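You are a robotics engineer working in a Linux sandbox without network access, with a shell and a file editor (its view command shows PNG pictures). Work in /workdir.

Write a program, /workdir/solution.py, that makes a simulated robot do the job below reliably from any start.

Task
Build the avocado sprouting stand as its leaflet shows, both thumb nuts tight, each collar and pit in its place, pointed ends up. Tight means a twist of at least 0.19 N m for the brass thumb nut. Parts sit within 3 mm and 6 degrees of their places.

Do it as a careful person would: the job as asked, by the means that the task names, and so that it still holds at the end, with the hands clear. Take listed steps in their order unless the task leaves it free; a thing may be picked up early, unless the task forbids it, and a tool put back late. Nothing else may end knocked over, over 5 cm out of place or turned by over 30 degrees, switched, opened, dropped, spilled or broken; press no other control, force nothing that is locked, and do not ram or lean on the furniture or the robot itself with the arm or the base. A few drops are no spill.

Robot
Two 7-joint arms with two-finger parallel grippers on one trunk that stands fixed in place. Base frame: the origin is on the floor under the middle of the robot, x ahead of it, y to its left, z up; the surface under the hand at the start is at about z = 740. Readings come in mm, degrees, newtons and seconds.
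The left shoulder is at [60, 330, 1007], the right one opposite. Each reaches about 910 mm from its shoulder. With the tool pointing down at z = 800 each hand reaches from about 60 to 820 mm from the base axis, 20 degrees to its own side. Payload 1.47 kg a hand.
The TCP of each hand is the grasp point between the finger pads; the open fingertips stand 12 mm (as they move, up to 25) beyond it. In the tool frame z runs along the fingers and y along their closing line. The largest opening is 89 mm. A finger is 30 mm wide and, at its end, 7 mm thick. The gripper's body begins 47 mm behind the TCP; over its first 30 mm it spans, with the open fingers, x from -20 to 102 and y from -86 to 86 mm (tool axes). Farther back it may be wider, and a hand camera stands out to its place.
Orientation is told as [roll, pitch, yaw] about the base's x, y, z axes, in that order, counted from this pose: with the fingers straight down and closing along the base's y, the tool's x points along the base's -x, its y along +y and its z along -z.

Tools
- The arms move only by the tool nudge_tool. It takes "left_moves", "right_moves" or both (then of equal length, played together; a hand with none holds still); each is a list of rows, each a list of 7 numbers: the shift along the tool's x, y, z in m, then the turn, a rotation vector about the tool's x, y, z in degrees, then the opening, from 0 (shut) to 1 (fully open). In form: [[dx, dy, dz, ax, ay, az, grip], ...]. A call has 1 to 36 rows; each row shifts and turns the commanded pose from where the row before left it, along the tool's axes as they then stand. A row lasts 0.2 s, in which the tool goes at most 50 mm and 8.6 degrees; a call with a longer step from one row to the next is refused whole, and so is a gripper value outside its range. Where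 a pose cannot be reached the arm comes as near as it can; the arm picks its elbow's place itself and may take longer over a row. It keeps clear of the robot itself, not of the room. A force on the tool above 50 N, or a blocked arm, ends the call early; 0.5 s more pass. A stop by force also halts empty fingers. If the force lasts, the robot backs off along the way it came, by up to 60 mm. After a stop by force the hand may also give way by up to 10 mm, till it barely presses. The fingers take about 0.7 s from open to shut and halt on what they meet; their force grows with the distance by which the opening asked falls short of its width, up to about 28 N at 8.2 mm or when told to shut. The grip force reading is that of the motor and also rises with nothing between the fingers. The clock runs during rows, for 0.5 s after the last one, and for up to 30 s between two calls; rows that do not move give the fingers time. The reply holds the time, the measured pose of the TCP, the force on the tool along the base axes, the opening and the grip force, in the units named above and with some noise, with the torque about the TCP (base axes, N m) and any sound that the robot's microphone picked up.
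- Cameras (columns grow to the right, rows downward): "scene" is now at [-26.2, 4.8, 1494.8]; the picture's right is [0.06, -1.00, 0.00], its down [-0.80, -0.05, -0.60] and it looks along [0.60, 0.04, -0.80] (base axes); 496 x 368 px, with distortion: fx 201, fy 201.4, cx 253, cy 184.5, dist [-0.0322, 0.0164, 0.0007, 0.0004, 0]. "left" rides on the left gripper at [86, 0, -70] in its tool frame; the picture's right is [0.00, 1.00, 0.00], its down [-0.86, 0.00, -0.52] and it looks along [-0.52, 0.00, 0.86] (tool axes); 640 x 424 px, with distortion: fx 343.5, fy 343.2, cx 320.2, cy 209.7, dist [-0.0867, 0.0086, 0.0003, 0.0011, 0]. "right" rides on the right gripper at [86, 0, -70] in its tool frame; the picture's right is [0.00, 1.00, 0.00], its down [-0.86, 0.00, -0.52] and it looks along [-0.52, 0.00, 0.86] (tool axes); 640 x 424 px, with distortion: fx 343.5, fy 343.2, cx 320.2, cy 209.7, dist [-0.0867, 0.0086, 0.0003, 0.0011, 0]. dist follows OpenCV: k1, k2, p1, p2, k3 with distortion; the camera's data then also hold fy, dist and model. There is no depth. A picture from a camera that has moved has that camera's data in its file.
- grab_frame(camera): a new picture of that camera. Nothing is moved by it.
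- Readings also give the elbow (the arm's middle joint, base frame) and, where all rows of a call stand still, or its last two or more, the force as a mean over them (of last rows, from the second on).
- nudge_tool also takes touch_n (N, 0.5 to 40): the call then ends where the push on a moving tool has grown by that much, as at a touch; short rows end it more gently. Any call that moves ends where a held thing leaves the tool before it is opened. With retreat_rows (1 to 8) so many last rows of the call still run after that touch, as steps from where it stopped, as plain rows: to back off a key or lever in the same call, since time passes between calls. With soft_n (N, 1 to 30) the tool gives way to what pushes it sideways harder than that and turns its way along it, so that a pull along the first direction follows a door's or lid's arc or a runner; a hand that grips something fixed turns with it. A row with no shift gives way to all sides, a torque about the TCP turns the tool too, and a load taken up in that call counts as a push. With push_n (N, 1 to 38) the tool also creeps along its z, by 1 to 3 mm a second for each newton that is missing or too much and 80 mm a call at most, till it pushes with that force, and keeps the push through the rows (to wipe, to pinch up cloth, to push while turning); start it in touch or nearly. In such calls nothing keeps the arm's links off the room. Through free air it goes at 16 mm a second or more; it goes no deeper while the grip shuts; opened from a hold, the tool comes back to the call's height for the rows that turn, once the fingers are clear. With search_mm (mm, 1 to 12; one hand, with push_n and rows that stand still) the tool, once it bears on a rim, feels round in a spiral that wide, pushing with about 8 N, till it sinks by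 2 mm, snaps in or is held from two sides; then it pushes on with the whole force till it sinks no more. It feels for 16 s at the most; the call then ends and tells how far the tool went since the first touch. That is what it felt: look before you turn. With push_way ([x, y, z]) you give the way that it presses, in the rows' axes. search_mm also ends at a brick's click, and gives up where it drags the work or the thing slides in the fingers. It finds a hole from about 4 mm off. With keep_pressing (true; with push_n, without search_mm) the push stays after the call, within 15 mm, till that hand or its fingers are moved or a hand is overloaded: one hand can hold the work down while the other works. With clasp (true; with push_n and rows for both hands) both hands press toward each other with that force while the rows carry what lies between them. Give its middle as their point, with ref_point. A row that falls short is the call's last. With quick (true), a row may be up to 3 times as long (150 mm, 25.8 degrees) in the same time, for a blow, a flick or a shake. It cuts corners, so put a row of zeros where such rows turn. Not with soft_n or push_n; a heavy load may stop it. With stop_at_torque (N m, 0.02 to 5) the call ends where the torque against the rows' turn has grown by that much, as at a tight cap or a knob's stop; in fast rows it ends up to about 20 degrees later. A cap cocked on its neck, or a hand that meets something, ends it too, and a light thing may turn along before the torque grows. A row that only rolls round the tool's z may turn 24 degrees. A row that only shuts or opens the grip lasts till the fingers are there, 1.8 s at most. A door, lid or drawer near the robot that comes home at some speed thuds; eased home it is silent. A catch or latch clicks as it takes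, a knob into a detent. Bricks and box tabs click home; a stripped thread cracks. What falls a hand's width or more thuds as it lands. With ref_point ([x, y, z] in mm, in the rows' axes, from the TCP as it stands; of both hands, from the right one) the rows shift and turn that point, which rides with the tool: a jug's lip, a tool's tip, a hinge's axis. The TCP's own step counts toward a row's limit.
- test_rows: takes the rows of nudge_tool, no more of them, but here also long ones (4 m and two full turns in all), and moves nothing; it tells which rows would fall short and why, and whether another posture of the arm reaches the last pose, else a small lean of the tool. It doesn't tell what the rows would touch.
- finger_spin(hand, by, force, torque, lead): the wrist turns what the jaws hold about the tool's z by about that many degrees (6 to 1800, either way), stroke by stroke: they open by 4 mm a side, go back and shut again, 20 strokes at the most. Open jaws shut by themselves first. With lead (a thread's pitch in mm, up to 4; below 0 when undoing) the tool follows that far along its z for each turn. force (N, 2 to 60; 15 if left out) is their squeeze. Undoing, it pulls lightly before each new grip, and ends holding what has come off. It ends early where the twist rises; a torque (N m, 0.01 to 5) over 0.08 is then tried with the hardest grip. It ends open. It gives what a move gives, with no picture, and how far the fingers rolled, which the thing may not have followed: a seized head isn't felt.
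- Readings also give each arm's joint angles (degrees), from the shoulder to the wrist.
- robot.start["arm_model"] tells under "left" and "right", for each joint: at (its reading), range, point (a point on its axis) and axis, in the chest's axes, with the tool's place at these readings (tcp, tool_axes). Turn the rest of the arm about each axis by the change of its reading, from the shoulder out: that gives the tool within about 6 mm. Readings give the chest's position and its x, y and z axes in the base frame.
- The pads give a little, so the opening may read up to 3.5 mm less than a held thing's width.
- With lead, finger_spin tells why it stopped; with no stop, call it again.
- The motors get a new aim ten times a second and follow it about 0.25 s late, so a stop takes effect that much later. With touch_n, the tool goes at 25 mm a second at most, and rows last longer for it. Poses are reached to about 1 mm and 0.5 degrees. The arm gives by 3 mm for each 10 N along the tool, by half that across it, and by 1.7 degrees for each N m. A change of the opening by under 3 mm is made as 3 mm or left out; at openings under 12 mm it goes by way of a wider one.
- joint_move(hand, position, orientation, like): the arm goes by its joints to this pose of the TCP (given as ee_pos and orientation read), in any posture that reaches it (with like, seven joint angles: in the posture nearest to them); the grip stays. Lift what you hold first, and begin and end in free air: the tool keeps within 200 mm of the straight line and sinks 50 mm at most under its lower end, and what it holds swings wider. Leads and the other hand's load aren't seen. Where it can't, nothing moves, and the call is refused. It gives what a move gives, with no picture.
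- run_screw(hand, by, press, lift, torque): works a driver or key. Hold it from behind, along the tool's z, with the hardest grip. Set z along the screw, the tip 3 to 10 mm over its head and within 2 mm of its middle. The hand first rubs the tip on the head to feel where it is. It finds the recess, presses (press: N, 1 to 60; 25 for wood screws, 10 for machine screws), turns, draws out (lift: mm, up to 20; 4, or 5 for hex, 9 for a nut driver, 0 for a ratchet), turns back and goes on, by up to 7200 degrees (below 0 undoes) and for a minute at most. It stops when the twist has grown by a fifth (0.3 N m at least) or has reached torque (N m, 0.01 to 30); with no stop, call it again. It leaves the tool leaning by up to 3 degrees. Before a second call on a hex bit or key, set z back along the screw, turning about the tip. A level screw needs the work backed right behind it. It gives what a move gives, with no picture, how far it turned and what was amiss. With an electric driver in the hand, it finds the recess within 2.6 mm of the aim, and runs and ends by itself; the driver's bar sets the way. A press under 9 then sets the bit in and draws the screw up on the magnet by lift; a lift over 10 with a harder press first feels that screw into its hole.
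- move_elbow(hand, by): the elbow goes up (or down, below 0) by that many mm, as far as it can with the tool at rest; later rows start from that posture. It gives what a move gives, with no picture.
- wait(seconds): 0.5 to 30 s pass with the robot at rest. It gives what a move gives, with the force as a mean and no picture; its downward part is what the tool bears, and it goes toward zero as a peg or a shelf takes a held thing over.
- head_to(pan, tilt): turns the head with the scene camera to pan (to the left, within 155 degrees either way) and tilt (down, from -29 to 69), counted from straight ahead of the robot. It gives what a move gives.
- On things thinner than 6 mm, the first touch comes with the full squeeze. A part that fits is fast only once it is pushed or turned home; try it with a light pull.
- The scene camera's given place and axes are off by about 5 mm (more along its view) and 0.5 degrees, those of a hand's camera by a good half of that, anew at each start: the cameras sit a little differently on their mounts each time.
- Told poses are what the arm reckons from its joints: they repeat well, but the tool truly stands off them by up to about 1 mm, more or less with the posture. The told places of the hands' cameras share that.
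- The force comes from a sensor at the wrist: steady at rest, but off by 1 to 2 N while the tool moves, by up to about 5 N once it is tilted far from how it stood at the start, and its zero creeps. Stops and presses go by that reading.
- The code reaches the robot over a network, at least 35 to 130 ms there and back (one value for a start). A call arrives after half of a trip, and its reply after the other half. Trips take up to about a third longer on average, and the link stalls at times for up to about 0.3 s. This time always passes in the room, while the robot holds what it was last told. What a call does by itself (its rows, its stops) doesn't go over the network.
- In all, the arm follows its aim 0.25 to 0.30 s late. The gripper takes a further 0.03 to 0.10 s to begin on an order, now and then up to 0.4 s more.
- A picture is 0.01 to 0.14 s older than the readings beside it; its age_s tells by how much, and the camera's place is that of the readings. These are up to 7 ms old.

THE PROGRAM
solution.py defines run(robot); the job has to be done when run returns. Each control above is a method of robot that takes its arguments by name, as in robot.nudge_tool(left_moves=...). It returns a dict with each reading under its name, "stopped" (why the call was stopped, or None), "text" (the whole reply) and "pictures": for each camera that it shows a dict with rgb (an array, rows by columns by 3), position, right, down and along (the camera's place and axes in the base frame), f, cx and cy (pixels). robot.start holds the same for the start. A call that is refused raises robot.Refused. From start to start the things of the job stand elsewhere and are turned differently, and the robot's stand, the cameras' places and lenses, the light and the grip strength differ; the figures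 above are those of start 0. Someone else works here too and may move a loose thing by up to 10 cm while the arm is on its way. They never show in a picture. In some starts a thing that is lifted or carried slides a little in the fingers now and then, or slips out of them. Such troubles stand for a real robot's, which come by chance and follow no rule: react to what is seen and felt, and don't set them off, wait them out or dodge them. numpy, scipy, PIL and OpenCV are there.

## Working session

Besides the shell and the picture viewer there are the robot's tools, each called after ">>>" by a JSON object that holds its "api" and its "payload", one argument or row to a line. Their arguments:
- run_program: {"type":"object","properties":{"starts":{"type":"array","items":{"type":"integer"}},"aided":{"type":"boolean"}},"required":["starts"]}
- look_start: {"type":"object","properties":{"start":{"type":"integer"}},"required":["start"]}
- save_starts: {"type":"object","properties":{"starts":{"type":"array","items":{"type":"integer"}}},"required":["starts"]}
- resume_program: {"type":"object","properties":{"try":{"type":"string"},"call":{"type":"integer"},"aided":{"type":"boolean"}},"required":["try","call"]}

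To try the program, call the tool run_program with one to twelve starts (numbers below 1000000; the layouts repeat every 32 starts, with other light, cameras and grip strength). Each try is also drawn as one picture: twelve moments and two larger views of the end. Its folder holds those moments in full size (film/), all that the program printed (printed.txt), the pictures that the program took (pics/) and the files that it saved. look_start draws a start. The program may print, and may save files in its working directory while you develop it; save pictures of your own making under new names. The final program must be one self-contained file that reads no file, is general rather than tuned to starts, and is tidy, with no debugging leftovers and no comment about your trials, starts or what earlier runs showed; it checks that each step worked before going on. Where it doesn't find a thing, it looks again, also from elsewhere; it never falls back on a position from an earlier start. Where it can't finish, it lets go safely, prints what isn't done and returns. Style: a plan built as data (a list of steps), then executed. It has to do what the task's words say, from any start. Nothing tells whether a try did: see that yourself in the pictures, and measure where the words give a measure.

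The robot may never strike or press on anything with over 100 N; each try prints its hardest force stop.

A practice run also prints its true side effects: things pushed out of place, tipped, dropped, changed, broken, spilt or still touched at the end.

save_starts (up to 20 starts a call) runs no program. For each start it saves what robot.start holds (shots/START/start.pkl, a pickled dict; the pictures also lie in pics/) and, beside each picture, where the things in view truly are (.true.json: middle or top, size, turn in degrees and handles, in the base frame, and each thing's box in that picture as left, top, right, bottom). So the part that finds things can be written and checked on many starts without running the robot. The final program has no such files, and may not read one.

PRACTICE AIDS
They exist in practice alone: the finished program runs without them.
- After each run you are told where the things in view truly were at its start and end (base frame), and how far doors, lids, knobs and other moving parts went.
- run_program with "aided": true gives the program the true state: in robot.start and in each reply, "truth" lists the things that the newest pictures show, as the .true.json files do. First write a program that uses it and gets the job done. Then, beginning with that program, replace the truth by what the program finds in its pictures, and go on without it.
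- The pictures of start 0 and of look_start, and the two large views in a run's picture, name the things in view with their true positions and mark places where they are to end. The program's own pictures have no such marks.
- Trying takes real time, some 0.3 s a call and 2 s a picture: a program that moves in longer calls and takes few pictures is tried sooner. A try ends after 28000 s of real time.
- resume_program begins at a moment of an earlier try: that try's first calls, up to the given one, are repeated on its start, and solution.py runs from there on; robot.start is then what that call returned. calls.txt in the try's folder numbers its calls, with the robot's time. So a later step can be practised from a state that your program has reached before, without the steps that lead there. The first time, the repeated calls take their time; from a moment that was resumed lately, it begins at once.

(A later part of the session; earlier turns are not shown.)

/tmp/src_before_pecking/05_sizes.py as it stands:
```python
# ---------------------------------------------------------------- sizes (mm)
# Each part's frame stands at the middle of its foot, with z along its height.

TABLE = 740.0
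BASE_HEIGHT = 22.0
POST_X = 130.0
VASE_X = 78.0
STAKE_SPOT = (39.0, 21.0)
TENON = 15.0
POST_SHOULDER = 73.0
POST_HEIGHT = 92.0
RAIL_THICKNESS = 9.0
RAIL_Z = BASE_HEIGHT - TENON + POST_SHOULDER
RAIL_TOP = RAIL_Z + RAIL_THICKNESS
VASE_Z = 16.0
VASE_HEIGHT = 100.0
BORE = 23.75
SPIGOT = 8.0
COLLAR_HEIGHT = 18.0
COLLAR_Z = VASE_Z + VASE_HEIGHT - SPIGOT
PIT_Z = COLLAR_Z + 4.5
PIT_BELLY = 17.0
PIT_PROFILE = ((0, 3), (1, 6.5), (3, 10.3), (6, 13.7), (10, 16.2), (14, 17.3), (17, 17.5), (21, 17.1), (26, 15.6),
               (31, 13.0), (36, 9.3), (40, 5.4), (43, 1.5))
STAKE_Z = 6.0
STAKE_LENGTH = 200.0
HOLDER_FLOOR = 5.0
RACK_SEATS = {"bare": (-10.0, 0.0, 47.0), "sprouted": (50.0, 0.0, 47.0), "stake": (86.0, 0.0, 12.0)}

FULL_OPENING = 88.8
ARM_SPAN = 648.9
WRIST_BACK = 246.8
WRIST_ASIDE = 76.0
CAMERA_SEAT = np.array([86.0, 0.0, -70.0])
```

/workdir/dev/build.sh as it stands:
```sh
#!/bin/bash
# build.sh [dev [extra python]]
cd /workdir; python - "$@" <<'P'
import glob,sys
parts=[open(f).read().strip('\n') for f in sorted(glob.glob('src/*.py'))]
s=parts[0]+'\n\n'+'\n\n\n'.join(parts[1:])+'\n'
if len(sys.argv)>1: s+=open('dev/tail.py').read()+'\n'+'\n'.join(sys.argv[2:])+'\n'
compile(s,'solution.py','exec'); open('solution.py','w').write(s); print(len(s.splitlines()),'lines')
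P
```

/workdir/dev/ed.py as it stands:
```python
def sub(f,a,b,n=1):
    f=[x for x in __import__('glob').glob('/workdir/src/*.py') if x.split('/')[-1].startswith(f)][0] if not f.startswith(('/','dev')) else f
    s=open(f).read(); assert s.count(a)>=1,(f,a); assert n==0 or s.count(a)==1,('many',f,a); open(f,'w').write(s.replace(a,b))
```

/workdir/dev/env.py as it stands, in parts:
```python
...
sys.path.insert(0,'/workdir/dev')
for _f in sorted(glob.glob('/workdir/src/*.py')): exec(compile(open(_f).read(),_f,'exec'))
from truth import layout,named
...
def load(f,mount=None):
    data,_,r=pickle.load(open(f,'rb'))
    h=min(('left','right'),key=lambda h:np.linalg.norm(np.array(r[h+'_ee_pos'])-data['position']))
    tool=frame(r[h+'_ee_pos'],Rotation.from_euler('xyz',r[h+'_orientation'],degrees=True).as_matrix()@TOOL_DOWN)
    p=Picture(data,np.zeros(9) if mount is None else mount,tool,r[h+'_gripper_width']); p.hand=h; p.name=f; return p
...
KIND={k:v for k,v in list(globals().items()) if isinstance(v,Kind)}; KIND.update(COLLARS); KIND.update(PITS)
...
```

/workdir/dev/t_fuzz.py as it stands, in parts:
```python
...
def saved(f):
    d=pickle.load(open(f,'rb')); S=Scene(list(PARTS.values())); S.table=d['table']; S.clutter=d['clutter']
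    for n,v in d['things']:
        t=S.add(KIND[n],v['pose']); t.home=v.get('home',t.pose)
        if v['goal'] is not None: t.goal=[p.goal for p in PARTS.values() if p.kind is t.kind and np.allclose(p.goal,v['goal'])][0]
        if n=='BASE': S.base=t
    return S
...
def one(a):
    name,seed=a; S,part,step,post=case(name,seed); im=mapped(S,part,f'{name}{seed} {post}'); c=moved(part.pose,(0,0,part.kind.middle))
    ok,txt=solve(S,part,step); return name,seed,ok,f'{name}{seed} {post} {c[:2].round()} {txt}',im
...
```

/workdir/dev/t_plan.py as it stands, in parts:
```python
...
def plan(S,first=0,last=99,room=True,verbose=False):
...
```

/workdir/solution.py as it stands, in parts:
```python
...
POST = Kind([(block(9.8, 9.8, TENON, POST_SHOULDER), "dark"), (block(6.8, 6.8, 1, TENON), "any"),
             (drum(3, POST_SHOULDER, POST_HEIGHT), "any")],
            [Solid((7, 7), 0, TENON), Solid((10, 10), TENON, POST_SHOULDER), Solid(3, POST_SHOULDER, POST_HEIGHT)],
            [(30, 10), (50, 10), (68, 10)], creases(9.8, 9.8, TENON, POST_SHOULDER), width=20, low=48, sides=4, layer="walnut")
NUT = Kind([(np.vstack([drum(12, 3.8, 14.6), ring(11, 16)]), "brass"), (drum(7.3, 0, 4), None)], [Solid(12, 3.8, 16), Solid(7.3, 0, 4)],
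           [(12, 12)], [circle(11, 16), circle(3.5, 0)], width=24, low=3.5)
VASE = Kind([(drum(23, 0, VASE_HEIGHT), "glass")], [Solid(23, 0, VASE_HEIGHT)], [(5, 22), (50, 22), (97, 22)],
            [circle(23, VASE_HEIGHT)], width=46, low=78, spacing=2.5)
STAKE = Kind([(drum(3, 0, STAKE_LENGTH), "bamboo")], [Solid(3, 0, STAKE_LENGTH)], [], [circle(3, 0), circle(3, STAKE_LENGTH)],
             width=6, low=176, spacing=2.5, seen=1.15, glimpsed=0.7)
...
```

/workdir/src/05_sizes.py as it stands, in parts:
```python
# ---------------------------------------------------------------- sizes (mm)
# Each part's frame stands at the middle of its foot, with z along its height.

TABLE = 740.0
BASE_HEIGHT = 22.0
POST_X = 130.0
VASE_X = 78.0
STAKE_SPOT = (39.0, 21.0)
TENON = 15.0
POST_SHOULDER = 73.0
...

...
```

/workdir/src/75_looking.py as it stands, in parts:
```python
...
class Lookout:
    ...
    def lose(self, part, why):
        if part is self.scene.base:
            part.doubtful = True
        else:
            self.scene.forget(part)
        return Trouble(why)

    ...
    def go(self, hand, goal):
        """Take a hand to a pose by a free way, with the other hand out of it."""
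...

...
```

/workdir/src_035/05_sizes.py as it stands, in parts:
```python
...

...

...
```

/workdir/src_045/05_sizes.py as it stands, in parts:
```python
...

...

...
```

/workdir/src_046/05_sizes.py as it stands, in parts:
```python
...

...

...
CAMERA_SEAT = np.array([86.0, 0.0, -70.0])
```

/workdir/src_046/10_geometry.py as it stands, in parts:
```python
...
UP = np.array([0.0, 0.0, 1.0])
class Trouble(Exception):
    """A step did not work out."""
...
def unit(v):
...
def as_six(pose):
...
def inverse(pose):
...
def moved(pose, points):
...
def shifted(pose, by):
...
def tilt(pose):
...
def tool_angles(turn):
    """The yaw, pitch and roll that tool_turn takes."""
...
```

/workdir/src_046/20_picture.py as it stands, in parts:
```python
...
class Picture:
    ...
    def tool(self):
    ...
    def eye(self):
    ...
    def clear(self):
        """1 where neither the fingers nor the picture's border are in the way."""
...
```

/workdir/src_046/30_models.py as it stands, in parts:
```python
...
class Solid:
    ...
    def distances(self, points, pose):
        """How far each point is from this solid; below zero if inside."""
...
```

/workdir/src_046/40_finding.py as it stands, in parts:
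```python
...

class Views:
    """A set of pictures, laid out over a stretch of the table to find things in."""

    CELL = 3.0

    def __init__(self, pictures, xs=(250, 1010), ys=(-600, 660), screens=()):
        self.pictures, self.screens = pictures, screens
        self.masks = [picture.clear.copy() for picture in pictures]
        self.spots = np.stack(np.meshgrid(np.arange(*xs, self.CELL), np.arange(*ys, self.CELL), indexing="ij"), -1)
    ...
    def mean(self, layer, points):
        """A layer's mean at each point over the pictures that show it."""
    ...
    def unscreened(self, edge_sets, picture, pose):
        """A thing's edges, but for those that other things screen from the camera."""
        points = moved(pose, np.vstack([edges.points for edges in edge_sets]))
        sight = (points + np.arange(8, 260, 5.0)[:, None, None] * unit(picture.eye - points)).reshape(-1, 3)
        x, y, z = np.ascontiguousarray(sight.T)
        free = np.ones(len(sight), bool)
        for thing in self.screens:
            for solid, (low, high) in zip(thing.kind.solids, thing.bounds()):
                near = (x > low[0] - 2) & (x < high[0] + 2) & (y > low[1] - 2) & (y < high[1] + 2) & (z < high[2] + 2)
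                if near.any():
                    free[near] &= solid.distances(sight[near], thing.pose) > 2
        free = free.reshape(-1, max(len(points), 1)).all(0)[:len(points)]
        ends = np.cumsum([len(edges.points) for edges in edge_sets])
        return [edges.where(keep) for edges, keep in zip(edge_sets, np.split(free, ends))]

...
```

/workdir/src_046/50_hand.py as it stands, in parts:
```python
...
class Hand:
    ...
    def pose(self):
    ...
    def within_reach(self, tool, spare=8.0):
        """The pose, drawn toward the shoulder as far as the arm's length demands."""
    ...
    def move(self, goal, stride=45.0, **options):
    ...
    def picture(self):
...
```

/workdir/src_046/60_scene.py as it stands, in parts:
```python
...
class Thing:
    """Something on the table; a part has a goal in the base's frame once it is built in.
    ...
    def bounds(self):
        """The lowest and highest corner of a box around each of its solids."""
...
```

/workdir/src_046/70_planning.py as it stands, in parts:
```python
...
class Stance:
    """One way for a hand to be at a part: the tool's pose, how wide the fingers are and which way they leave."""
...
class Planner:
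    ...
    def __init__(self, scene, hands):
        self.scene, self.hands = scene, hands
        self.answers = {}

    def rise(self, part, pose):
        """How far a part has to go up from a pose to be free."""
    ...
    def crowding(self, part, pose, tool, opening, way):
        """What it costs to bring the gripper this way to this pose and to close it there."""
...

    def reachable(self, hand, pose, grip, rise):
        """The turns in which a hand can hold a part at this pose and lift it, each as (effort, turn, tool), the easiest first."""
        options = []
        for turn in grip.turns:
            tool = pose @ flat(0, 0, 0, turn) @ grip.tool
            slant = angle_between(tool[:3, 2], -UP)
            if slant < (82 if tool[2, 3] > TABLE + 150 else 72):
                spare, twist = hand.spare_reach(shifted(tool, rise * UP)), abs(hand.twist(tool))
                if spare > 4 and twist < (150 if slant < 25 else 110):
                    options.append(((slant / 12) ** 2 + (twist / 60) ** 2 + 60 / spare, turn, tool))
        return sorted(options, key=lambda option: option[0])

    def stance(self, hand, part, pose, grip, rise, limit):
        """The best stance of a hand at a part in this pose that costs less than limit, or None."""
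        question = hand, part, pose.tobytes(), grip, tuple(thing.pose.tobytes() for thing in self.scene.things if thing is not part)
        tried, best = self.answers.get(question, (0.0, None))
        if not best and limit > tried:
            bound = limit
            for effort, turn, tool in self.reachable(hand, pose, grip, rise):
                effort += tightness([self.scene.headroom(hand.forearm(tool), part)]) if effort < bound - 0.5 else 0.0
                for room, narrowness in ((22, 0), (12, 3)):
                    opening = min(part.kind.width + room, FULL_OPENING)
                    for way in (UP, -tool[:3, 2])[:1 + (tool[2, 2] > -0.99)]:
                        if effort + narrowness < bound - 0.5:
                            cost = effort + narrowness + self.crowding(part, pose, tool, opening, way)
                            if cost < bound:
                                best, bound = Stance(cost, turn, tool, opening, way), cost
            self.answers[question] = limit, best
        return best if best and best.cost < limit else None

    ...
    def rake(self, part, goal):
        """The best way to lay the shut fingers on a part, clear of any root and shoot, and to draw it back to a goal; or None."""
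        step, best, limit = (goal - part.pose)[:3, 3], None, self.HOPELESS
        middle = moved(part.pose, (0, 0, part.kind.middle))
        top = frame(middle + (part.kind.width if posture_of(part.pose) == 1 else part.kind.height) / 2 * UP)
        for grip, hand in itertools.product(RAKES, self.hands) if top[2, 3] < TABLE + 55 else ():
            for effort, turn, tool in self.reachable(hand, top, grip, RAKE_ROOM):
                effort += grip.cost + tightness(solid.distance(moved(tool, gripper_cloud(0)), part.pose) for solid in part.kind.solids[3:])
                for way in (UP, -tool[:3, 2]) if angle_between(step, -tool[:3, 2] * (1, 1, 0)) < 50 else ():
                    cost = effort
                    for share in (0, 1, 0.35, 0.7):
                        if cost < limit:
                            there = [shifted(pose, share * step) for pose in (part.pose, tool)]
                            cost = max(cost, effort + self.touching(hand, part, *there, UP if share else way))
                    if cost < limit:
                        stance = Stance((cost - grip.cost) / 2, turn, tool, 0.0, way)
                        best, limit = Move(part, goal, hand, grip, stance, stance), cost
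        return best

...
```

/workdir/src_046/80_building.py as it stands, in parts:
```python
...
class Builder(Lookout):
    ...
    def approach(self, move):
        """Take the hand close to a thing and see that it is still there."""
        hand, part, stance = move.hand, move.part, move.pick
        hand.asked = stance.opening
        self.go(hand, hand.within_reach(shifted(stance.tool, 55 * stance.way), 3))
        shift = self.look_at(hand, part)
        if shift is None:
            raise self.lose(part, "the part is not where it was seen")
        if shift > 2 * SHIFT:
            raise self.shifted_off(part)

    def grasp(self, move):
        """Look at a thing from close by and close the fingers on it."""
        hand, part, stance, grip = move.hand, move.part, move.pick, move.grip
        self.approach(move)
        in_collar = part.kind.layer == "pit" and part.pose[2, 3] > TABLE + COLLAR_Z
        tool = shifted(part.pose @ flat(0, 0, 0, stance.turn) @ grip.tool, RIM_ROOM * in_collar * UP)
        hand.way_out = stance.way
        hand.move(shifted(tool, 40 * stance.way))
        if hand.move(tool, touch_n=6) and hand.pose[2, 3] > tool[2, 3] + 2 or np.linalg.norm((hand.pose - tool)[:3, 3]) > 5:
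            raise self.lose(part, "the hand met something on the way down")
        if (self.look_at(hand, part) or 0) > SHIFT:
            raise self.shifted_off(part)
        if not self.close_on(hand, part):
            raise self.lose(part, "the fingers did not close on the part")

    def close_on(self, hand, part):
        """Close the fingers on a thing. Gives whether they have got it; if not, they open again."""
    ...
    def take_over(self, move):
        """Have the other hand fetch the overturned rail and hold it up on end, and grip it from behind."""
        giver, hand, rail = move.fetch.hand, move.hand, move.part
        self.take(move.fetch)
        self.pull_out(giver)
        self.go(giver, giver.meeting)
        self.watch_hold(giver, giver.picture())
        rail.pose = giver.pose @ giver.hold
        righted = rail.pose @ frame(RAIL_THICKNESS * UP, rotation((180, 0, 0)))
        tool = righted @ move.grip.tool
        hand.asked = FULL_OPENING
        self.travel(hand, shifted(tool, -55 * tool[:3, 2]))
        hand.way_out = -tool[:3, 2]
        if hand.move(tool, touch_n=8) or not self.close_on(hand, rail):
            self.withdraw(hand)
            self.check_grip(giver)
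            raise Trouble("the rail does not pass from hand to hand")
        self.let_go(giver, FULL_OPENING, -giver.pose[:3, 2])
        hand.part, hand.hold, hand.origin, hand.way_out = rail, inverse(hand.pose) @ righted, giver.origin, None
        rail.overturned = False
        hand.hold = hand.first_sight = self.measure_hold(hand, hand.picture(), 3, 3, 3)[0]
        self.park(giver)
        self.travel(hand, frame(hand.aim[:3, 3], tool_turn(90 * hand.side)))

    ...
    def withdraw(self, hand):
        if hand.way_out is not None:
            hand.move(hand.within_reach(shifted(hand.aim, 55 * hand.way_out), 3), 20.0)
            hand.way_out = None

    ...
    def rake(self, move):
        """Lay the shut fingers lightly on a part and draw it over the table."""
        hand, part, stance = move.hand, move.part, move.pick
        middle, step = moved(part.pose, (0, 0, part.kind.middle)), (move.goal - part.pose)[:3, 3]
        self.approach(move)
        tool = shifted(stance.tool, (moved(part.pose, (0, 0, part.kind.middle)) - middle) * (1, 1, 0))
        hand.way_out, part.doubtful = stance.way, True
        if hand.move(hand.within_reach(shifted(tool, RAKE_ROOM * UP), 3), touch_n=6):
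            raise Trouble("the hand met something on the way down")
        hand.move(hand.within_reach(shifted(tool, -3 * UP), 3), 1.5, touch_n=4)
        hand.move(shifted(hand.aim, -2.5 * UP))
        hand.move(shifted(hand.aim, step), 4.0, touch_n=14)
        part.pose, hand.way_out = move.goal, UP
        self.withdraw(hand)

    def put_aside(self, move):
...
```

```bash
cd /workdir; cp -r src src_054; python - <<'P'
exec(open('dev/ed.py').read())
sub('40','''        points = moved(pose, np.vstack([edges.points for edges in edge_sets]))
        sight = (points + np.arange(8, 260, 5.0)[:, None, None] * unit(picture.eye - points)).reshape(-1, 3)
        x, y, z = np.ascontiguousarray(sight.T)
        free = np.ones(len(sight), bool)
        for thing in self.screens:
            for solid, (low, high) in zip(thing.kind.solids, thing.bounds()):
                near = (x > low[0] - 2) & (x < high[0] + 2) & (y > low[1] - 2) & (y < high[1] + 2) & (z < high[2] + 2)
                if near.any():
                    free[near] &= solid.distances(sight[near], thing.pose) > 2
        free = free.reshape(-1, max(len(points), 1)).all(0)[:len(points)]
''','''        free = in_sight(moved(pose, np.vstack([edges.points for edges in edge_sets])), picture.eye, self.screens)
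''')
sub('40','''class Views:''','''def in_sight(points, eye, screens):
    """Which of the points none of these things screens from an eye."""
    sight = (points + np.arange(8, 260, 5.0)[:, None, None] * unit(eye - points)).reshape(-1, 3)
    x, y, z = np.ascontiguousarray(sight.T)
    free = np.ones(len(sight), bool)
    for thing in screens:
        for solid, (low, high) in zip(thing.kind.solids, thing.bounds()):
            near = (x > low[0] - 2) & (x < high[0] + 2) & (y > low[1] - 2) & (y < high[1] + 2) & (z < high[2] + 2)
            if near.any():
                free[near] &= solid.distances(sight[near], thing.pose) > 2
    return free.reshape(-1, max(len(points), 1)).all(0)[:len(points)]


class Views:''')
P
sed -n 1,36p src/40_finding.py
cat > dev/t_sight.py <<'P'
exec(open('/workdir/dev/env.py').read())
import re,collections
R=[]
for f in sorted(glob.glob('/workdir/runs/0[2-5]*/log.txt')):
    run=f.split('/')[-2]; L=open(f).read().split('\n'); kind=None
    if run<'024': continue
    for i,l in enumerate(L):
        m=re.match(r'  MOVE (\w+) \[(.*?)\]',l)
        if m: kind=m[1]; at=np.array(m[2].split(),float); continue
        m=re.match(r'    study (\w+) p\[(\d+)\] ag([\d.]+)',l)
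        if m and kind:
            if m[1]==kind:
                try: d=pickle.load(open(f'/workdir/runs/{run}/p{int(m[2]):03d}.pkl','rb'))
                except Exception: kind=None; continue
                T=[Thing(KIND[n],P) for n,P,g in d['things']]; part=min((t for t in T if t.kind is KIND[kind]),key=lambda t:np.linalg.norm(t.pose[:3,3]-at))
                k=part.kind; pts=moved(part.pose,k.pieces[0][0]); 
                t0=time.time(); h=1-in_sight(moved(part.pose,k.core),d['told'][:3,3],[t for t in T if t is not part]).mean(); dt=time.time()-t0
                R.append((kind,h,float(m[3]),run,int(m[2]),'not where' in L[i+1],dt,tilt(part.pose)))
            kind=None
print(len(R),'mean dt',np.mean([r[6] for r in R]))
for k in sorted({r[0] for r in R}):
    a=np.array([r[1:3] for r in R if r[0]==k]); print(k,len(a),len(KIND[k].core),'hidden pct',np.percentile(a[:,0],[0,50,90,100]),'merit',np.percentile(a[:,1],[0,5,50]))
    for r in sorted([r for r in R if r[0]==k],key=lambda r:-r[1])[:4]: print('      %.2f ag%.2f'%r[1:3],*r[3:6],'tilt %.0f'%r[7])
print('FAILED'); 
for r in R:
    if r[5]: print(r[0],'%.2f ag%.2f'%r[1:3],*r[3:5],'tilt %.0f'%r[7])
P
python dev/t_sight.py
```

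```text
# ---------------------------------------------------------------- finding things

BOARD_YAWS = np.arange(0, 180, 4)
QUARTERS = (1, 1), (-1, -1), (1, -1), (-1, 1)
CLEARLY = 1.65


def second(pair):
    return pair[1]


def best_of(fits, least):
    """A list with the best pose, if its merit is enough."""
    return [pose for pose, merit in sorted(fits, key=second)[-1:] if merit > least]


def in_sight(points, eye, screens):
    """Which of the points none of these things screens from an eye."""
    sight = (points + np.arange(8, 260, 5.0)[:, None, None] * unit(eye - points)).reshape(-1, 3)
    x, y, z = np.ascontiguousarray(sight.T)
    free = np.ones(len(sight), bool)
    for thing in screens:
        for solid, (low, high) in zip(thing.kind.solids, thing.bounds()):
            near = (x > low[0] - 2) & (x < high[0] + 2) & (y > low[1] - 2) & (y < high[1] + 2) & (z < high[2] + 2)
            if near.any():
                free[near] &= solid.distances(sight[near], thing.pose) > 2
    return free.reshape(-1, max(len(points), 1)).all(0)[:len(points)]


class Views:
    """A set of pictures, laid out over a stretch of the table to find things in."""

    CELL = 3.0

    def __init__(self, pictures, xs=(250, 1010), ys=(-600, 660), screens=()):
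        self.pictures, self.screens = pictures, screens
1483 mean dt 0.0007314202918929179
BASE 7 362 hidden pct [0.   0.01 0.02 0.03] merit [1.84 1.87 1.98]
      0.03 ag1.84 045_start355 17 False tilt 0
      0.02 ag1.93 039_start318 17 False tilt 0
      0.01 ag1.96 030_start254 17 False tilt 0
      0.01 ag1.99 032_start286 17 False tilt 0
NUT 238 34 hidden pct [0. 0. 0. 1.] merit [0.   1.4  1.64]
      1.00 ag0.00 030_start254 43 True tilt 0
      0.97 ag1.20 032_start286 43 False tilt 0
      0.12 ag1.58 024_start182 80 False tilt 0
      0.12 ag1.48 027_start245 71 False tilt 0
POST 156 77 hidden pct [0.  0.1 0.1 0.1] merit [0.3  1.78 1.92]
      0.10 ag1.85 024_start182 28 False tilt 0
      0.10 ag1.94 024_start182 33 False tilt 0
      0.10 ag1.85 024_start184 17 False tilt 0
      0.10 ag1.90 024_start184 22 False tilt 0
RACK 26 274 hidden pct [0.   0.02 0.32 0.34] merit [0.84 0.92 1.21]
      0.34 ag0.94 053_start559 17 False tilt 0
      0.33 ag1.25 027_start243 165 False tilt 0
      0.32 ag1.51 025_start196 17 False tilt 0
      0.32 ag1.17 026_start238 17 False tilt 0
RAIL 81 264 hidden pct [0. 0. 0. 0.] merit [0.17 1.8  1.88]
      0.00 ag1.89 024_start189 41 False tilt 2
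      0.00 ag1.87 027_start240 30 False tilt 18
      0.00 ag1.89 053_start560 30 False tilt 18
      0.00 ag1.83 024_start182 38 False tilt 6
STAKE 102 70 hidden pct [0.   0.21 0.21 0.36] merit [0.51 0.67 1.8 ]
      0.36 ag1.95 026_start236 119 False tilt 11
      0.36 ag1.85 032_start286 137 False tilt 11
      0.34 ag1.23 053_start532 169 False tilt 63
      0.21 ag1.24 024_start182 844 False tilt 0
VASE 228 120 hidden pct [0.   0.   0.   0.05] merit [0.59 1.3  1.67]
      0.05 ag0.95 024_start188 142 False tilt 90
      0.00 ag1.44 024_start182 110 False tilt 0
      0.00 ag1.49 024_start182 124 False tilt 0
      0.00 ag1.83 024_start182 129 False tilt 0
bare 93 86 hidden pct [0.   0.   0.35 0.37] merit [1.81 1.87 1.93]
      0.37 ag1.87 025_start199 122 False tilt 7
      0.37 ag1.93 027_start243 203 False tilt 8
      0.37 ag1.91 027_start246 98 False tilt 5
      0.37 ag1.85 032_start259 111 False tilt 4
leafy 220 140 hidden pct [0.   0.   0.14 0.43] merit [0.76 1.7  1.9 ]
      0.43 ag1.83 044_start298 15 False tilt 91
      0.40 ag1.82 025_start193 127 False tilt 9
      0.40 ag1.91 025_start195 100 False tilt 5
      0.40 ag1.94 026_start226 115 False tilt 8
sprouted 109 122 hidden pct [0.04 0.1  0.4  0.41] merit [1.8  1.85 1.96]
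      0.41 ag2.00 025_start223 98 False tilt 5
      0.41 ag1.96 026_start236 97 False tilt 6
      0.41 ag1.95 039_start317 94 False tilt 6
      0.41 ag1.94 039_start317 125 False tilt 6
teal 75 62 hidden pct [0.   0.   0.   0.31] merit [0.08 1.58 1.83]
      0.31 ag1.82 024_start186 190 False tilt 179
      0.29 ag1.90 026_start239 79 False tilt 0
      0.23 ag1.87 053_start559 82 False tilt 0
      0.10 ag1.94 030_start251 66 False tilt 0
white 76 62 hidden pct [0. 0. 0. 0.] merit [1.14 1.54 1.65]
      0.00 ag1.64 024_start182 750 False tilt 0
      0.00 ag1.44 024_start184 111 False tilt 0
      0.00 ag1.67 024_start185 95 False tilt 0
      0.00 ag1.76 024_start186 89 False tilt 0
yellow 72 62 hidden pct [0.   0.   0.   0.37] merit [0.01 1.31 1.83]
      0.37 ag1.94 027_start243 191 False tilt 0
      0.08 ag1.60 024_start186 223 False tilt 22
      0.00 ag1.88 024_start185 105 False tilt 0
      0.00 ag1.87 024_start186 209 False tilt 0
FAILED
VASE 0.00 ag0.59 024_start182 157 tilt 0
POST 0.00 ag0.30 024_start183 175 tilt 26
POST 0.00 ag0.41 024_start183 294 tilt 31
STAKE 0.21 ag0.79 024_start184 185 tilt 1
STAKE 0.00 ag1.15 024_start184 225 tilt 97
STAKE 0.00 ag1.08 024_start189 187 tilt 90
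STAKE 0.00 ag1.03 024_start189 213 tilt 90
yellow 0.00 ag0.01 025_start193 85 tilt 0
STAKE 0.21 ag0.51 025_start196 132 tilt 0
STAKE 0.21 ag0.61 026_start226 121 tilt 0
RACK 0.02 ag0.84 026_start232 155 tilt 0
STAKE 0.21 ag0.57 026_start232 185 tilt 2
teal 0.03 ag0.16 027_start243 174 tilt 180
RAIL 0.00 ag0.17 030_start247 34 tilt 26
NUT 0.00 ag0.25 030_start250 41 tilt 0
NUT 1.00 ag0.00 030_start254 43 tilt 0
teal 0.00 ag0.08 032_start266 93 tilt 0
NUT 0.00 ag0.01 039_start320 33 tilt 0
STAKE 0.21 ag0.63 045_start359 128 tilt 0
STAKE 0.21 ag0.69 045_start360 122 tilt 0
leafy 0.00 ag0.76 045_start426 137 tilt 43
STAKE 0.21 ag0.67 045_start426 166 tilt 1
STAKE 0.21 ag0.56 053_start532 137 tilt 0
yellow 0.00 ag0.22 053_start552 74 tilt 0
```

```bash
cd /workdir; grep -n "55" src/0*.py src/7*.py src/8*.py | cut -c1-170; sed -n 30,60p src/05_sizes.py; python - <<'P'
exec(open('dev/ed.py').read())
sub('70','''        self.answers = {}
''','''        self.answers = {}
        self.tried = []
''')
sub('70','''    def reachable(self, hand, pose, grip, rise):''','''    def blindness(self, part, tool, way):
        """What it costs if other things screen most of a part's top from the camera as the tool comes this way to this pose."""
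        points, eye = moved(part.pose, part.kind.core), moved(tool, CAMERA_SEAT) + STANDOFF * way
        screens = [thing for thing in self.scene.things if thing is not part and part.movable]
        return 2 * self.HOPELESS * max(0.0, 0.5 - in_sight(points[points[:, 2] > points[:, 2].max() - 25], eye, screens).mean())

    def futility(self, tool):
        """What a pose costs for being like those that were tried in vain since the last grip, but for the first of them."""
        return 30.0 * min(2, sum(np.linalg.norm(as_six(inverse(pose) @ tool)) < 35 for pose in self.tried[1:]))

    def reachable(self, hand, pose, grip, rise):''')
sub('70','''                            cost = effort + narrowness + self.crowding(part, pose, tool, opening, way)
''','''                            cost = effort + narrowness + self.crowding(part, pose, tool, opening, way)
                            if cost < bound and pose is part.pose:
                                cost += self.blindness(part, tool, way) + self.futility(tool)
''')
sub('70','''                    if cost < limit:
                        stance = Stance((cost - grip.cost) / 2''','''                    cost += self.blindness(part, tool, way) if cost < limit else 0.0
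                    if cost < limit:
                        stance = Stance((cost - grip.cost) / 2''')
sub('80','''        self.go(hand, hand.within_reach(shifted(stance.tool, 55 * stance.way), 3))
''','''        self.planner.tried.append(stance.tool)
        self.go(hand, hand.within_reach(shifted(stance.tool, STANDOFF * stance.way), 3))
''')
sub('80','''            raise self.lose(part, "the fingers did not close on the part")
''','''            raise self.lose(part, "the fingers did not close on the part")
        self.planner.tried.clear()
''')
sub('80','''        part.pose, hand.way_out = move.goal, UP
''','''        part.pose, hand.way_out = move.goal, UP
        self.planner.tried.clear()
''')
sub('80','''                    part.doubtful = True
                raise Trouble("no hand can get at the part")''','''                    part.doubtful = True
                self.planner.tried.clear()
                raise Trouble("no hand can get at the part")''')
sub('80','shifted(tool, -55 * tool[:3, 2])','shifted(tool, -STANDOFF * tool[:3, 2])')
sub('80','shifted(hand.aim, 55 * hand.way_out)','shifted(hand.aim, STANDOFF * hand.way_out)')
P
```

```text
src/70_planning.py:70:                   for pitch in either_way((55, 60, 35, 30, 90) if posture == 1 else (150, 145, 125, 120))]
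src/70_planning.py:90:RAKES = [rake_with(tool_turn(0, *slant * np.array(way))) for slant in (45, 55, 65) for way in ((0, 1), (0, -1), (1, 0))]
src/70_planning.py:206:                 and fetch.grip.tool[0, 0] * move.grip.tool[0, 0] > 0 and abs(fetch.grip.tool[0, 3] - move.grip.tool[0, 3]) > 55]
src/70_planning.py:273:        for grip, hand in itertools.product(RAKES, self.hands) if top[2, 3] < TABLE + 55 else ():
src/80_building.py:27:        self.go(hand, hand.within_reach(shifted(stance.tool, 55 * stance.way), 3))
src/80_building.py:86:        self.travel(hand, shifted(tool, -55 * tool[:3, 2]))
src/80_building.py:194:            hand.move(hand.within_reach(shifted(hand.aim, 55 * hand.way_out), 3), 20.0)
TURNING_ROOM = 10.0
RAKE_ROOM = 14.0
SHOVE = 40.0
HOLDER_FLOOR = 5.0
RACK_SEATS = {"bare": (-10.0, 0.0, 48.0), "sprouted": (50.0, 0.0, 48.0), "stake": (86.0, 0.0, 12.0)}

FULL_OPENING = 88.8
ARM_SPAN = 648.9
WRIST_BACK = 246.8
WRIST_ASIDE = 76.0
CAMERA_SEAT = np.array([86.0, 0.0, -70.0])
```

```bash
cd /workdir; sed -i 's/^RAKE_ROOM = 14.0/RAKE_ROOM = 14.0\nSTANDOFF = 55.0/' src/05_sizes.py
sed -i "s#sorted(glob.glob('/workdir/src/\*.py'))#sorted(glob.glob('/workdir/'+os.environ.get('SRC','src')+'/*.py'))#" dev/env.py
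cat > dev/t_cmp.py <<'P'
# plans whole job on recorded scenes; prints hidden share of each pick. SRC=dir picks the sources
import sys; sys.argv,C=sys.argv[:1],sys.argv[1:]
exec(open('/workdir/dev/t_fuzz.py').read())
def hid(S,m):
    if not m.part.movable: return 0
    pts=moved(m.part.pose,m.part.kind.core); pts=pts[pts[:,2]>pts[:,2].max()-25]; eye=moved(m.pick.tool,CAMERA_SEAT)+55*m.pick.way
    s=(pts+np.arange(8,260,5.)[:,None,None]*unit(eye-pts)).reshape(-1,3); free=np.ones(len(s),bool)
    for t in S.things:
        if t is not m.part:
            for so in t.kind.solids: free&=so.distances(s,t.pose)>2
    return 1-free.reshape(-1,len(pts)).all(0).mean()
_do=do
def do(PL,m):
    h=hid(PL.scene,m); return _do(PL,m)+('y%.0f'%tool_angles(m.pick.tool[:3,:3])[0])+('HID%.2f'%h if h>.5 else '')
if C[0]=='plan':
    seen={}
    for r in sorted(glob.glob('/workdir/runs/0[2-5]*')):
        f=[x for x in (r+'/r00.pkl',r+'/s00.pkl') if os.path.exists(x)]
        if f and r.split('/')[-1]>='024': seen[int(r.split('start')[-1])%32]=f[0]
    seen[130]='/workdir/runs/030_start254/r00.pkl'
    for k in sorted(seen): print(k,plan(saved(seen[k]),verbose=True),flush=True)
else:
    for n in C[1].split(','):
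        for s in range(int(C[2]),int(C[3])):
            r=one((n,s)); print('ok  ' if r[2] else 'FAIL',r[3],flush=True)
P
export OMP_NUM_THREADS=1 OPENBLAS_NUM_THREADS=1; (SRC=src_054 timeout 550 python dev/t_cmp.py plan > /tmp/old.txt 2>&1 &  timeout 550 python dev/t_cmp.py plan > /tmp/new.txt 2>&1; wait); wc -l /tmp/old.txt /tmp/new.txt; diff <(sed 's/\[[0-9]*s max.*//' /tmp/old.txt) <(sed 's/\[[0-9]*s max.*//' /tmp/new.txt); grep -c HID /tmp/old.txt /tmp/new.txt; paste <(grep -o '\[[0-9]*s max.*' /tmp/old.txt) <(grep -o '\[[0-9]*s max.*' /tmp/new.txt) | tr '\n' ';'
```

```text
   17 /tmp/old.txt
   17 /tmp/new.txt
   34 total
/tmp/old.txt:0
/tmp/new.txt:0
[6s max 1]	[6s max 1];[10s max 5]	[11s max 5];[7s max 1]	[7s max 1];[27s max 7]	[27s max 7];[45s max 1]	[46s max 1];[8s max 2]	[8s max 2];[13s max 7]	[14s max 7];[30s max 19]	[30s max 19];[29s max 19]	[29s max 19];[57s max 1]	[57s max 1];[50s max 25]	[50s max 24];[6s max 1]	[6s max 1];[8s max 3]	[8s max 3];[101s max 9]	[101s max 9];[78s max 6]	[78s max 6];[53s max 1]	[54s max 1];[11s max 5]	[11s max 5];
```

```bash
cd /workdir; sed -i 's/    for k in sorted(seen): print/    seen[230]="\/workdir\/runs\/032_start286\/r00.pkl"\n    for k in [int(x) for x in C[1:] if int(x) in seen] or sorted(seen): print/' dev/t_cmp.py; export OMP_NUM_THREADS=1 OPENBLAS_NUM_THREADS=1; cut -c1-3 /tmp/old.txt | tr '\n' ' '; (SRC=src_054 timeout 300 python dev/t_cmp.py plan 130 230 > /tmp/old2.txt 2>&1 &  timeout 300 python dev/t_cmp.py plan 130 230 > /tmp/new2.txt 2>&1; wait); cat /tmp/old2.txt /tmp/new2.txt
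cat > /tmp/b.py <<'P'
import sys; sys.argv=['x','fuzz','NUT','0','0']
exec(open('/workdir/dev/t_cmp.py').read())
for r in ('030_start254','032_start286'): print(r,plan(saved(f'/workdir/runs/{r}/s04.pkl'),4,5,room=False,verbose=True))
P
SRC=src_054 python /tmp/b.py; python /tmp/b.py
```

```text
0 P 1 P 2 P 3 R 4 R 5 P 6 P 7 P 8 P 9 R 10  11  12  13  14  15  16  130 ROOM BASE>T:l0/0c28[-59.  34.]y83 POST:l0/0c10y104 POST:l0/0c1y-169 RAIL:l0/0c14y79 NUT:l-0/0c30y-45 NUT:l-0/0c36y180HID1.00 VASE:l-0/0c2y-165 VASE:l-0/0c2y-165 VASE:l0/0c4y-135 whit>T:r20/20c71y-165 whit:l0/0c1y135 teal:l10/10c4y120 yell:l10/10c3y150 bare:r40/40c46y120 spro:r20/20c38y120 leaf:l24/-70c79y76 STAK:r60/60c122y-180 [21s max 9]
230 ROOM BASE>T:l0/0c28[-59.  34.]y83 POST:l-0/0c10y103 POST:l0/0c1y-168 RAIL:l0/0c7y79 NUT:l-0/0c36y180HID1.00 NUT:l0/0c37y-45 VASE:l-0/0c2y-165 VASE:l-0/0c2y-165 VASE:l0/0c4y-135 whit>T:r20/20c71y-165 whit:l0/0c1y135 teal:l10/10c4y120 yell:l10/10c3y150 bare:r40/40c46y120 spro:r20/20c42y120 leaf:l24/-70c78y76 STAK:r60/60c122y-180 [20s max 8]
130 ROOM BASE>T:l0/0c28[-59.  34.]y83 POST:l0/0c10y104 POST:l0/0c1y-169 RAIL:l0/0c14y79 NUT:l-0/0c30y-45 NUT:l0/0c53y15 VASE:l-0/0c2y-165 VASE:l-0/0c2y-165 VASE:l0/0c4y-135 whit>T:r20/20c71y-165 whit:l0/0c1y135 teal:l10/10c4y120 yell:l10/10c3y150 bare:r40/40c46y120 spro:r20/20c38y120 leaf:l24/-70c79y76 STAK:r60/60c122y-180 [21s max 9]
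230 ROOM BASE>T:l0/0c28[-59.  34.]y83 POST:l-0/0c10y103 POST:l0/0c1y-168 RAIL:l0/0c7y79 NUT:l0/0c36y-45 NUT:l0/0c49y15 VASE:l-0/0c2y-165 VASE:l-0/0c2y-165 VASE:l0/0c4y-135 whit>T:r20/20c71y-165 whit:l0/0c1y135 teal:l10/10c4y120 yell:l10/10c3y150 bare:r40/40c46y120 spro:r20/20c42y120 leaf:l24/-70c78y76 STAK:r60/60c122y-180 [20s max 7]
030_start254 NUT:l-0/0c38y180HID1.00 [0s max 0]
032_start286 NUT:l-0/0c37y180HID0.97 [0s max 0]
030_start254 NUT:l0/0c53y15 [0s max 0]
032_start286 NUT:l0/0c45y15 [0s max 0]
```

```bash
cd /workdir; dev/build.sh; cp solution.py solution_055.py; cp -r src src_055; export OMP_NUM_THREADS=1 OPENBLAS_NUM_THREADS=1; for v in 054 055; do (SRC=src_$v nohup nice -n 19 sh -c "python dev/t_cmp.py plan $(seq -s' ' 17 31) > /tmp/plan_$v.txt 2>&1; python dev/t_cmp.py fuzz NUT,COLLAR,PIT,VASE,POST,LEAFY,STAKE 0 14 > /tmp/fuzz_$v.txt 2>&1" >/dev/null 2>&1 &); done
```

```text
2685 lines
```

>>> {"api": "run_program", "payload": {
  "starts": [606,638,670,702]
}}

```text
start 606: the program ran to its end; ended at 1210 s after 481 calls; force stops 0; side effects: none; picture: runs/055_start606/film.png
truly, at the start (base frame, mm): sprouting stand base middle [716.0, 125.0, 751.0], turned -97.0 degrees; stand post middle [406.0, 289.0, 791.0], turned -78.0 degrees; stand post middle [418.0, 234.0, 791.0], turned -78.0 degrees; vase rail middle [432.0, -111.0, 754.0], turned -101.0 degrees; glass vase middle [514.0, 434.0, 790.0], turned 16.0 degrees; white pit collar middle [848.0, -221.0, 749.0], turned -119.0 degrees; bare avocado pit middle [748.0, -202.0, 809.0], turned -88.0 degrees; glass vase middle [589.0, 469.0, 790.0], turned 89.0 degrees; teal pit collar middle [496.0, -264.0, 749.0], turned 6.0 degrees; sprouted avocado pit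 middle [750.0, -262.0, 807.0], turned -88.0 degrees; glass vase middle [700.0, 331.0, 790.0], turned -164.0 degrees; yellow pit collar middle [562.0, -169.0, 749.0], turned 81.0 degrees; leafy avocado pit middle [637.0, -85.0, 755.0], turned 168.0 degrees; bamboo stake middle [751.0, -297.0, 852.0], turned -88.0 degrees; brass thumb nut middle [589.0, 182.0, 748.0], turned 1.0 degrees; brass thumb nut middle [620.0, 346.0, 748.0], turned 25.0 degrees
truly, at the end (base frame, mm): sprouting stand base middle [657.0, 158.0, 751.0], turned -97.0 degrees; stand post middle [642.0, 29.0, 793.0], turned -99.0 degrees; stand post middle [671.0, 287.0, 793.0], turned 81.0 degrees; vase rail middle [657.0, 158.0, 824.0], turned -96.0 degrees; glass vase middle [665.0, 235.0, 806.0], turned -66.0 degrees; white pit collar middle [665.0, 235.0, 857.0], turned -95.0 degrees; bare avocado pit middle [665.0, 235.0, 874.0], turned 12.0 degrees; glass vase middle [656.0, 158.0, 806.0], turned 38.0 degrees; teal pit collar middle [657.0, 158.0, 857.0], turned 15.0 degrees; sprouted avocado pit middle [657.0, 158.0, 871.0], turned 11.0 degrees; glass vase middle [647.0, 80.0, 806.0], turned 82.0 degrees; yellow pit collar middle [648.0, 80.0, 857.0], turned 59.0 degrees; leafy avocado pit middle [650.0, 82.0, 893.0], turned 73.0 degrees; bamboo stake middle [673.0, 117.0, 846.0], turned -94.0 degrees; brass thumb nut middle [642.0, 29.0, 837.0], turned 127.0 degrees; brass thumb nut middle [671.0, 287.0, 837.0], turned -73.0 degrees
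truly, parts that move: brown carton left bottom flap turns from 90 (shut) to 0 (open) degrees: 0 at the start, 0 to 0 on the way, 0 at the end; brown carton left wall turns from 90 (shut) to 0 (open) degrees: 2 at the start, 2 to 2 on the way, 2 at the end
Trouble with the bare pit: the part does not sit right.
Trouble with the bare pit: the part does not sit right.
The stand is built.

start 638: the program ran to its end; ended at 1323 s after 565 calls; force stops 0; side effects: none; picture: runs/055_start638/film.png
truly, at the start (base frame, mm): sprouting stand base middle [716.0, 125.0, 751.0], turned -97.0 degrees; stand post middle [406.0, 289.0, 791.0], turned -78.0 degrees; stand post middle [418.0, 234.0, 791.0], turned -78.0 degrees; vase rail middle [432.0, -111.0, 754.0], turned -101.0 degrees; glass vase middle [514.0, 434.0, 790.0], turned 16.0 degrees; white pit collar middle [848.0, -221.0, 749.0], turned -119.0 degrees; bare avocado pit middle [748.0, -202.0, 809.0], turned -88.0 degrees; glass vase middle [589.0, 469.0, 790.0], turned 89.0 degrees; teal pit collar middle [496.0, -264.0, 749.0], turned 6.0 degrees; sprouted avocado pit middle [750.0, -262.0, 807.0], turned -88.0 degrees; glass vase middle [700.0, 331.0, 790.0], turned -164.0 degrees; yellow pit collar middle [562.0, -169.0, 749.0], turned 81.0 degrees; leafy avocado pit middle [637.0, -85.0, 755.0], turned 168.0 degrees; bamboo stake middle [751.0, -297.0, 852.0], turned -88.0 degrees; brass thumb nut middle [589.0, 182.0, 748.0], turned 1.0 degrees; brass thumb nut middle [620.0, 346.0, 748.0], turned 25.0 degrees
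truly, at the end (base frame, mm): sprouting stand base middle [657.0, 159.0, 751.0], turned -97.0 degrees; stand post middle [642.0, 30.0, 793.0], turned -99.0 degrees; stand post middle [672.0, 288.0, 793.0], turned 81.0 degrees; vase rail middle [658.0, 160.0, 824.0], turned -97.0 degrees; glass vase middle [667.0, 237.0, 806.0], turned -66.0 degrees; white pit collar middle [666.0, 237.0, 857.0], turned -50.0 degrees; bare avocado pit middle [666.0, 237.0, 874.0], turned -153.0 degrees; glass vase middle [658.0, 159.0, 806.0], turned 37.0 degrees; teal pit collar middle [658.0, 158.0, 857.0], turned 4.0 degrees; sprouted avocado pit middle [658.0, 158.0, 871.0], turned 10.0 degrees; glass vase middle [648.0, 82.0, 806.0], turned 67.0 degrees; yellow pit collar middle [649.0, 82.0, 857.0], turned 59.0 degrees; leafy avocado pit middle [648.0, 83.0, 893.0], turned 103.0 degrees; bamboo stake middle [673.0, 119.0, 846.0], turned -93.0 degrees; brass thumb nut middle [642.0, 30.0, 837.0], turned 127.0 degrees; brass thumb nut middle [672.0, 288.0, 837.0], turned -74.0 degrees
truly, parts that move: brown carton left bottom flap turns from 90 (shut) to 0 (open) degrees: 0 at the start, 0 to 0 on the way, 0 at the end; brown carton left wall turns from 90 (shut) to 0 (open) degrees: 2 at the start, 2 to 2 on the way, 2 at the end; brown carton front bottom flap turns from 90 (shut) to 0 (open) degrees: 0 at the start, 0 to 0 on the way, 0 at the end
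Trouble with the rail: the part slipped out of the fingers.
Trouble with the teal collar: the part is not where it was seen.
Trouble with the bare pit: the part does not sit right.
Trouble with the bare pit: the part does not sit right.
Trouble with the bare pit: the part does not sit right.
The stand is built.

start 670: the program ran to its end; ended at 1152 s after 445 calls; force stops 0; side effects: none; picture: runs/055_start670/film.png
truly, at the start (base frame, mm): sprouting stand base middle [716.0, 125.0, 751.0], turned -97.0 degrees; stand post middle [406.0, 289.0, 791.0], turned -78.0 degrees; stand post middle [418.0, 234.0, 791.0], turned -78.0 degrees; vase rail middle [432.0, -111.0, 754.0], turned -101.0 degrees; glass vase middle [514.0, 434.0, 790.0], turned 16.0 degrees; white pit collar middle [848.0, -221.0, 749.0], turned -119.0 degrees; bare avocado pit middle [748.0, -202.0, 809.0], turned -88.0 degrees; glass vase middle [589.0, 469.0, 790.0], turned 89.0 degrees; teal pit collar middle [496.0, -264.0, 749.0], turned 6.0 degrees; sprouted avocado pit middle [750.0, -262.0, 807.0], turned -88.0 degrees; glass vase middle [700.0, 331.0, 790.0], turned -164.0 degrees; yellow pit collar middle [562.0, -169.0, 749.0], turned 81.0 degrees; leafy avocado pit middle [637.0, -85.0, 755.0], turned 168.0 degrees; bamboo stake middle [751.0, -297.0, 852.0], turned -88.0 degrees; brass thumb nut middle [589.0, 182.0, 748.0], turned 1.0 degrees; brass thumb nut middle [620.0, 346.0, 748.0], turned 25.0 degrees
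truly, at the end (base frame, mm): sprouting stand base middle [655.0, 159.0, 751.0], turned -98.0 degrees; stand post middle [638.0, 30.0, 793.0], turned -100.0 degrees; stand post middle [672.0, 287.0, 793.0], turned 80.0 degrees; vase rail middle [656.0, 159.0, 824.0], turned -97.0 degrees; glass vase middle [666.0, 236.0, 806.0], turned -67.0 degrees; white pit collar middle [665.0, 236.0, 857.0], turned -51.0 degrees; bare avocado pit middle [665.0, 236.0, 874.0], turned -34.0 degrees; glass vase middle [656.0, 159.0, 806.0], turned 36.0 degrees; teal pit collar middle [655.0, 158.0, 857.0], turned 14.0 degrees; sprouted avocado pit middle [655.0, 158.0, 871.0], turned 9.0 degrees; glass vase middle [645.0, 81.0, 806.0], turned 78.0 degrees; yellow pit collar middle [646.0, 81.0, 857.0], turned 58.0 degrees; leafy avocado pit middle [644.0, 82.0, 893.0], turned 104.0 degrees; bamboo stake middle [671.0, 117.0, 846.0], turned -109.0 degrees; brass thumb nut middle [638.0, 30.0, 837.0], turned 126.0 degrees; brass thumb nut middle [672.0, 287.0, 837.0], turned -72.0 degrees
truly, parts that move: brown carton left bottom flap turns from 90 (shut) to 0 (open) degrees: 0 at the start, 0 to 0 on the way, 0 at the end; brown carton left wall turns from 90 (shut) to 0 (open) degrees: 2 at the start, 2 to 2 on the way, 2 at the end; brown carton front bottom flap turns from 90 (shut) to 0 (open) degrees: 0 at the start, 0 to 0 on the way, 0 at the end
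Trouble with the bare pit: the part does not sit right.
The stand is built.

start 702: the program ran to its end; ended at 1422 s after 512 calls; force stops 0; side effects: none; picture: runs/055_start702/film.png
truly, at the start (base frame, mm): sprouting stand base middle [716.0, 125.0, 751.0], turned -97.0 degrees; stand post middle [406.0, 289.0, 791.0], turned -78.0 degrees; stand post middle [418.0, 234.0, 791.0], turned -78.0 degrees; vase rail middle [432.0, -111.0, 754.0], turned -101.0 degrees; glass vase middle [514.0, 434.0, 790.0], turned 16.0 degrees; white pit collar middle [848.0, -221.0, 749.0], turned -119.0 degrees; bare avocado pit middle [748.0, -202.0, 809.0], turned -88.0 degrees; glass vase middle [589.0, 469.0, 790.0], turned 89.0 degrees; teal pit collar middle [496.0, -264.0, 749.0], turned 6.0 degrees; sprouted avocado pit middle [750.0, -262.0, 807.0], turned -88.0 degrees; glass vase middle [700.0, 331.0, 790.0], turned -164.0 degrees; yellow pit collar middle [562.0, -169.0, 749.0], turned 81.0 degrees; leafy avocado pit middle [637.0, -85.0, 755.0], turned 168.0 degrees; bamboo stake middle [751.0, -297.0, 852.0], turned -88.0 degrees; brass thumb nut middle [589.0, 182.0, 748.0], turned 1.0 degrees; brass thumb nut middle [620.0, 346.0, 748.0], turned 25.0 degrees
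truly, at the end (base frame, mm): sprouting stand base middle [654.0, 164.0, 751.0], turned -99.0 degrees; stand post middle [633.0, 36.0, 793.0], turned -101.0 degrees; stand post middle [675.0, 292.0, 793.0], turned 79.0 degrees; vase rail middle [654.0, 164.0, 824.0], turned -99.0 degrees; glass vase middle [667.0, 242.0, 806.0], turned 51.0 degrees; white pit collar middle [667.0, 242.0, 857.0], turned -7.0 degrees; bare avocado pit middle [667.0, 242.0, 874.0], turned 23.0 degrees; glass vase middle [653.0, 164.0, 806.0], turned 39.0 degrees; teal pit collar middle [653.0, 165.0, 857.0], turned 12.0 degrees; sprouted avocado pit middle [653.0, 165.0, 871.0], turned -17.0 degrees; glass vase middle [641.0, 88.0, 806.0], turned 63.0 degrees; yellow pit collar middle [642.0, 88.0, 857.0], turned 101.0 degrees; leafy avocado pit middle [643.0, 90.0, 893.0], turned 79.0 degrees; bamboo stake middle [669.0, 122.0, 846.0], turned -98.0 degrees; brass thumb nut middle [633.0, 36.0, 837.0], turned -30.0 degrees; brass thumb nut middle [675.0, 292.0, 837.0], turned -69.0 degrees
truly, parts that move: brown carton left bottom flap turns from 90 (shut) to 0 (open) degrees: 0 at the start, 0 to 0 on the way, 0 at the end
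Trouble with the yellow collar: the part slipped out of the fingers.
Trouble with the sprouted pit: the part does not sit right.
The stand is built.
```

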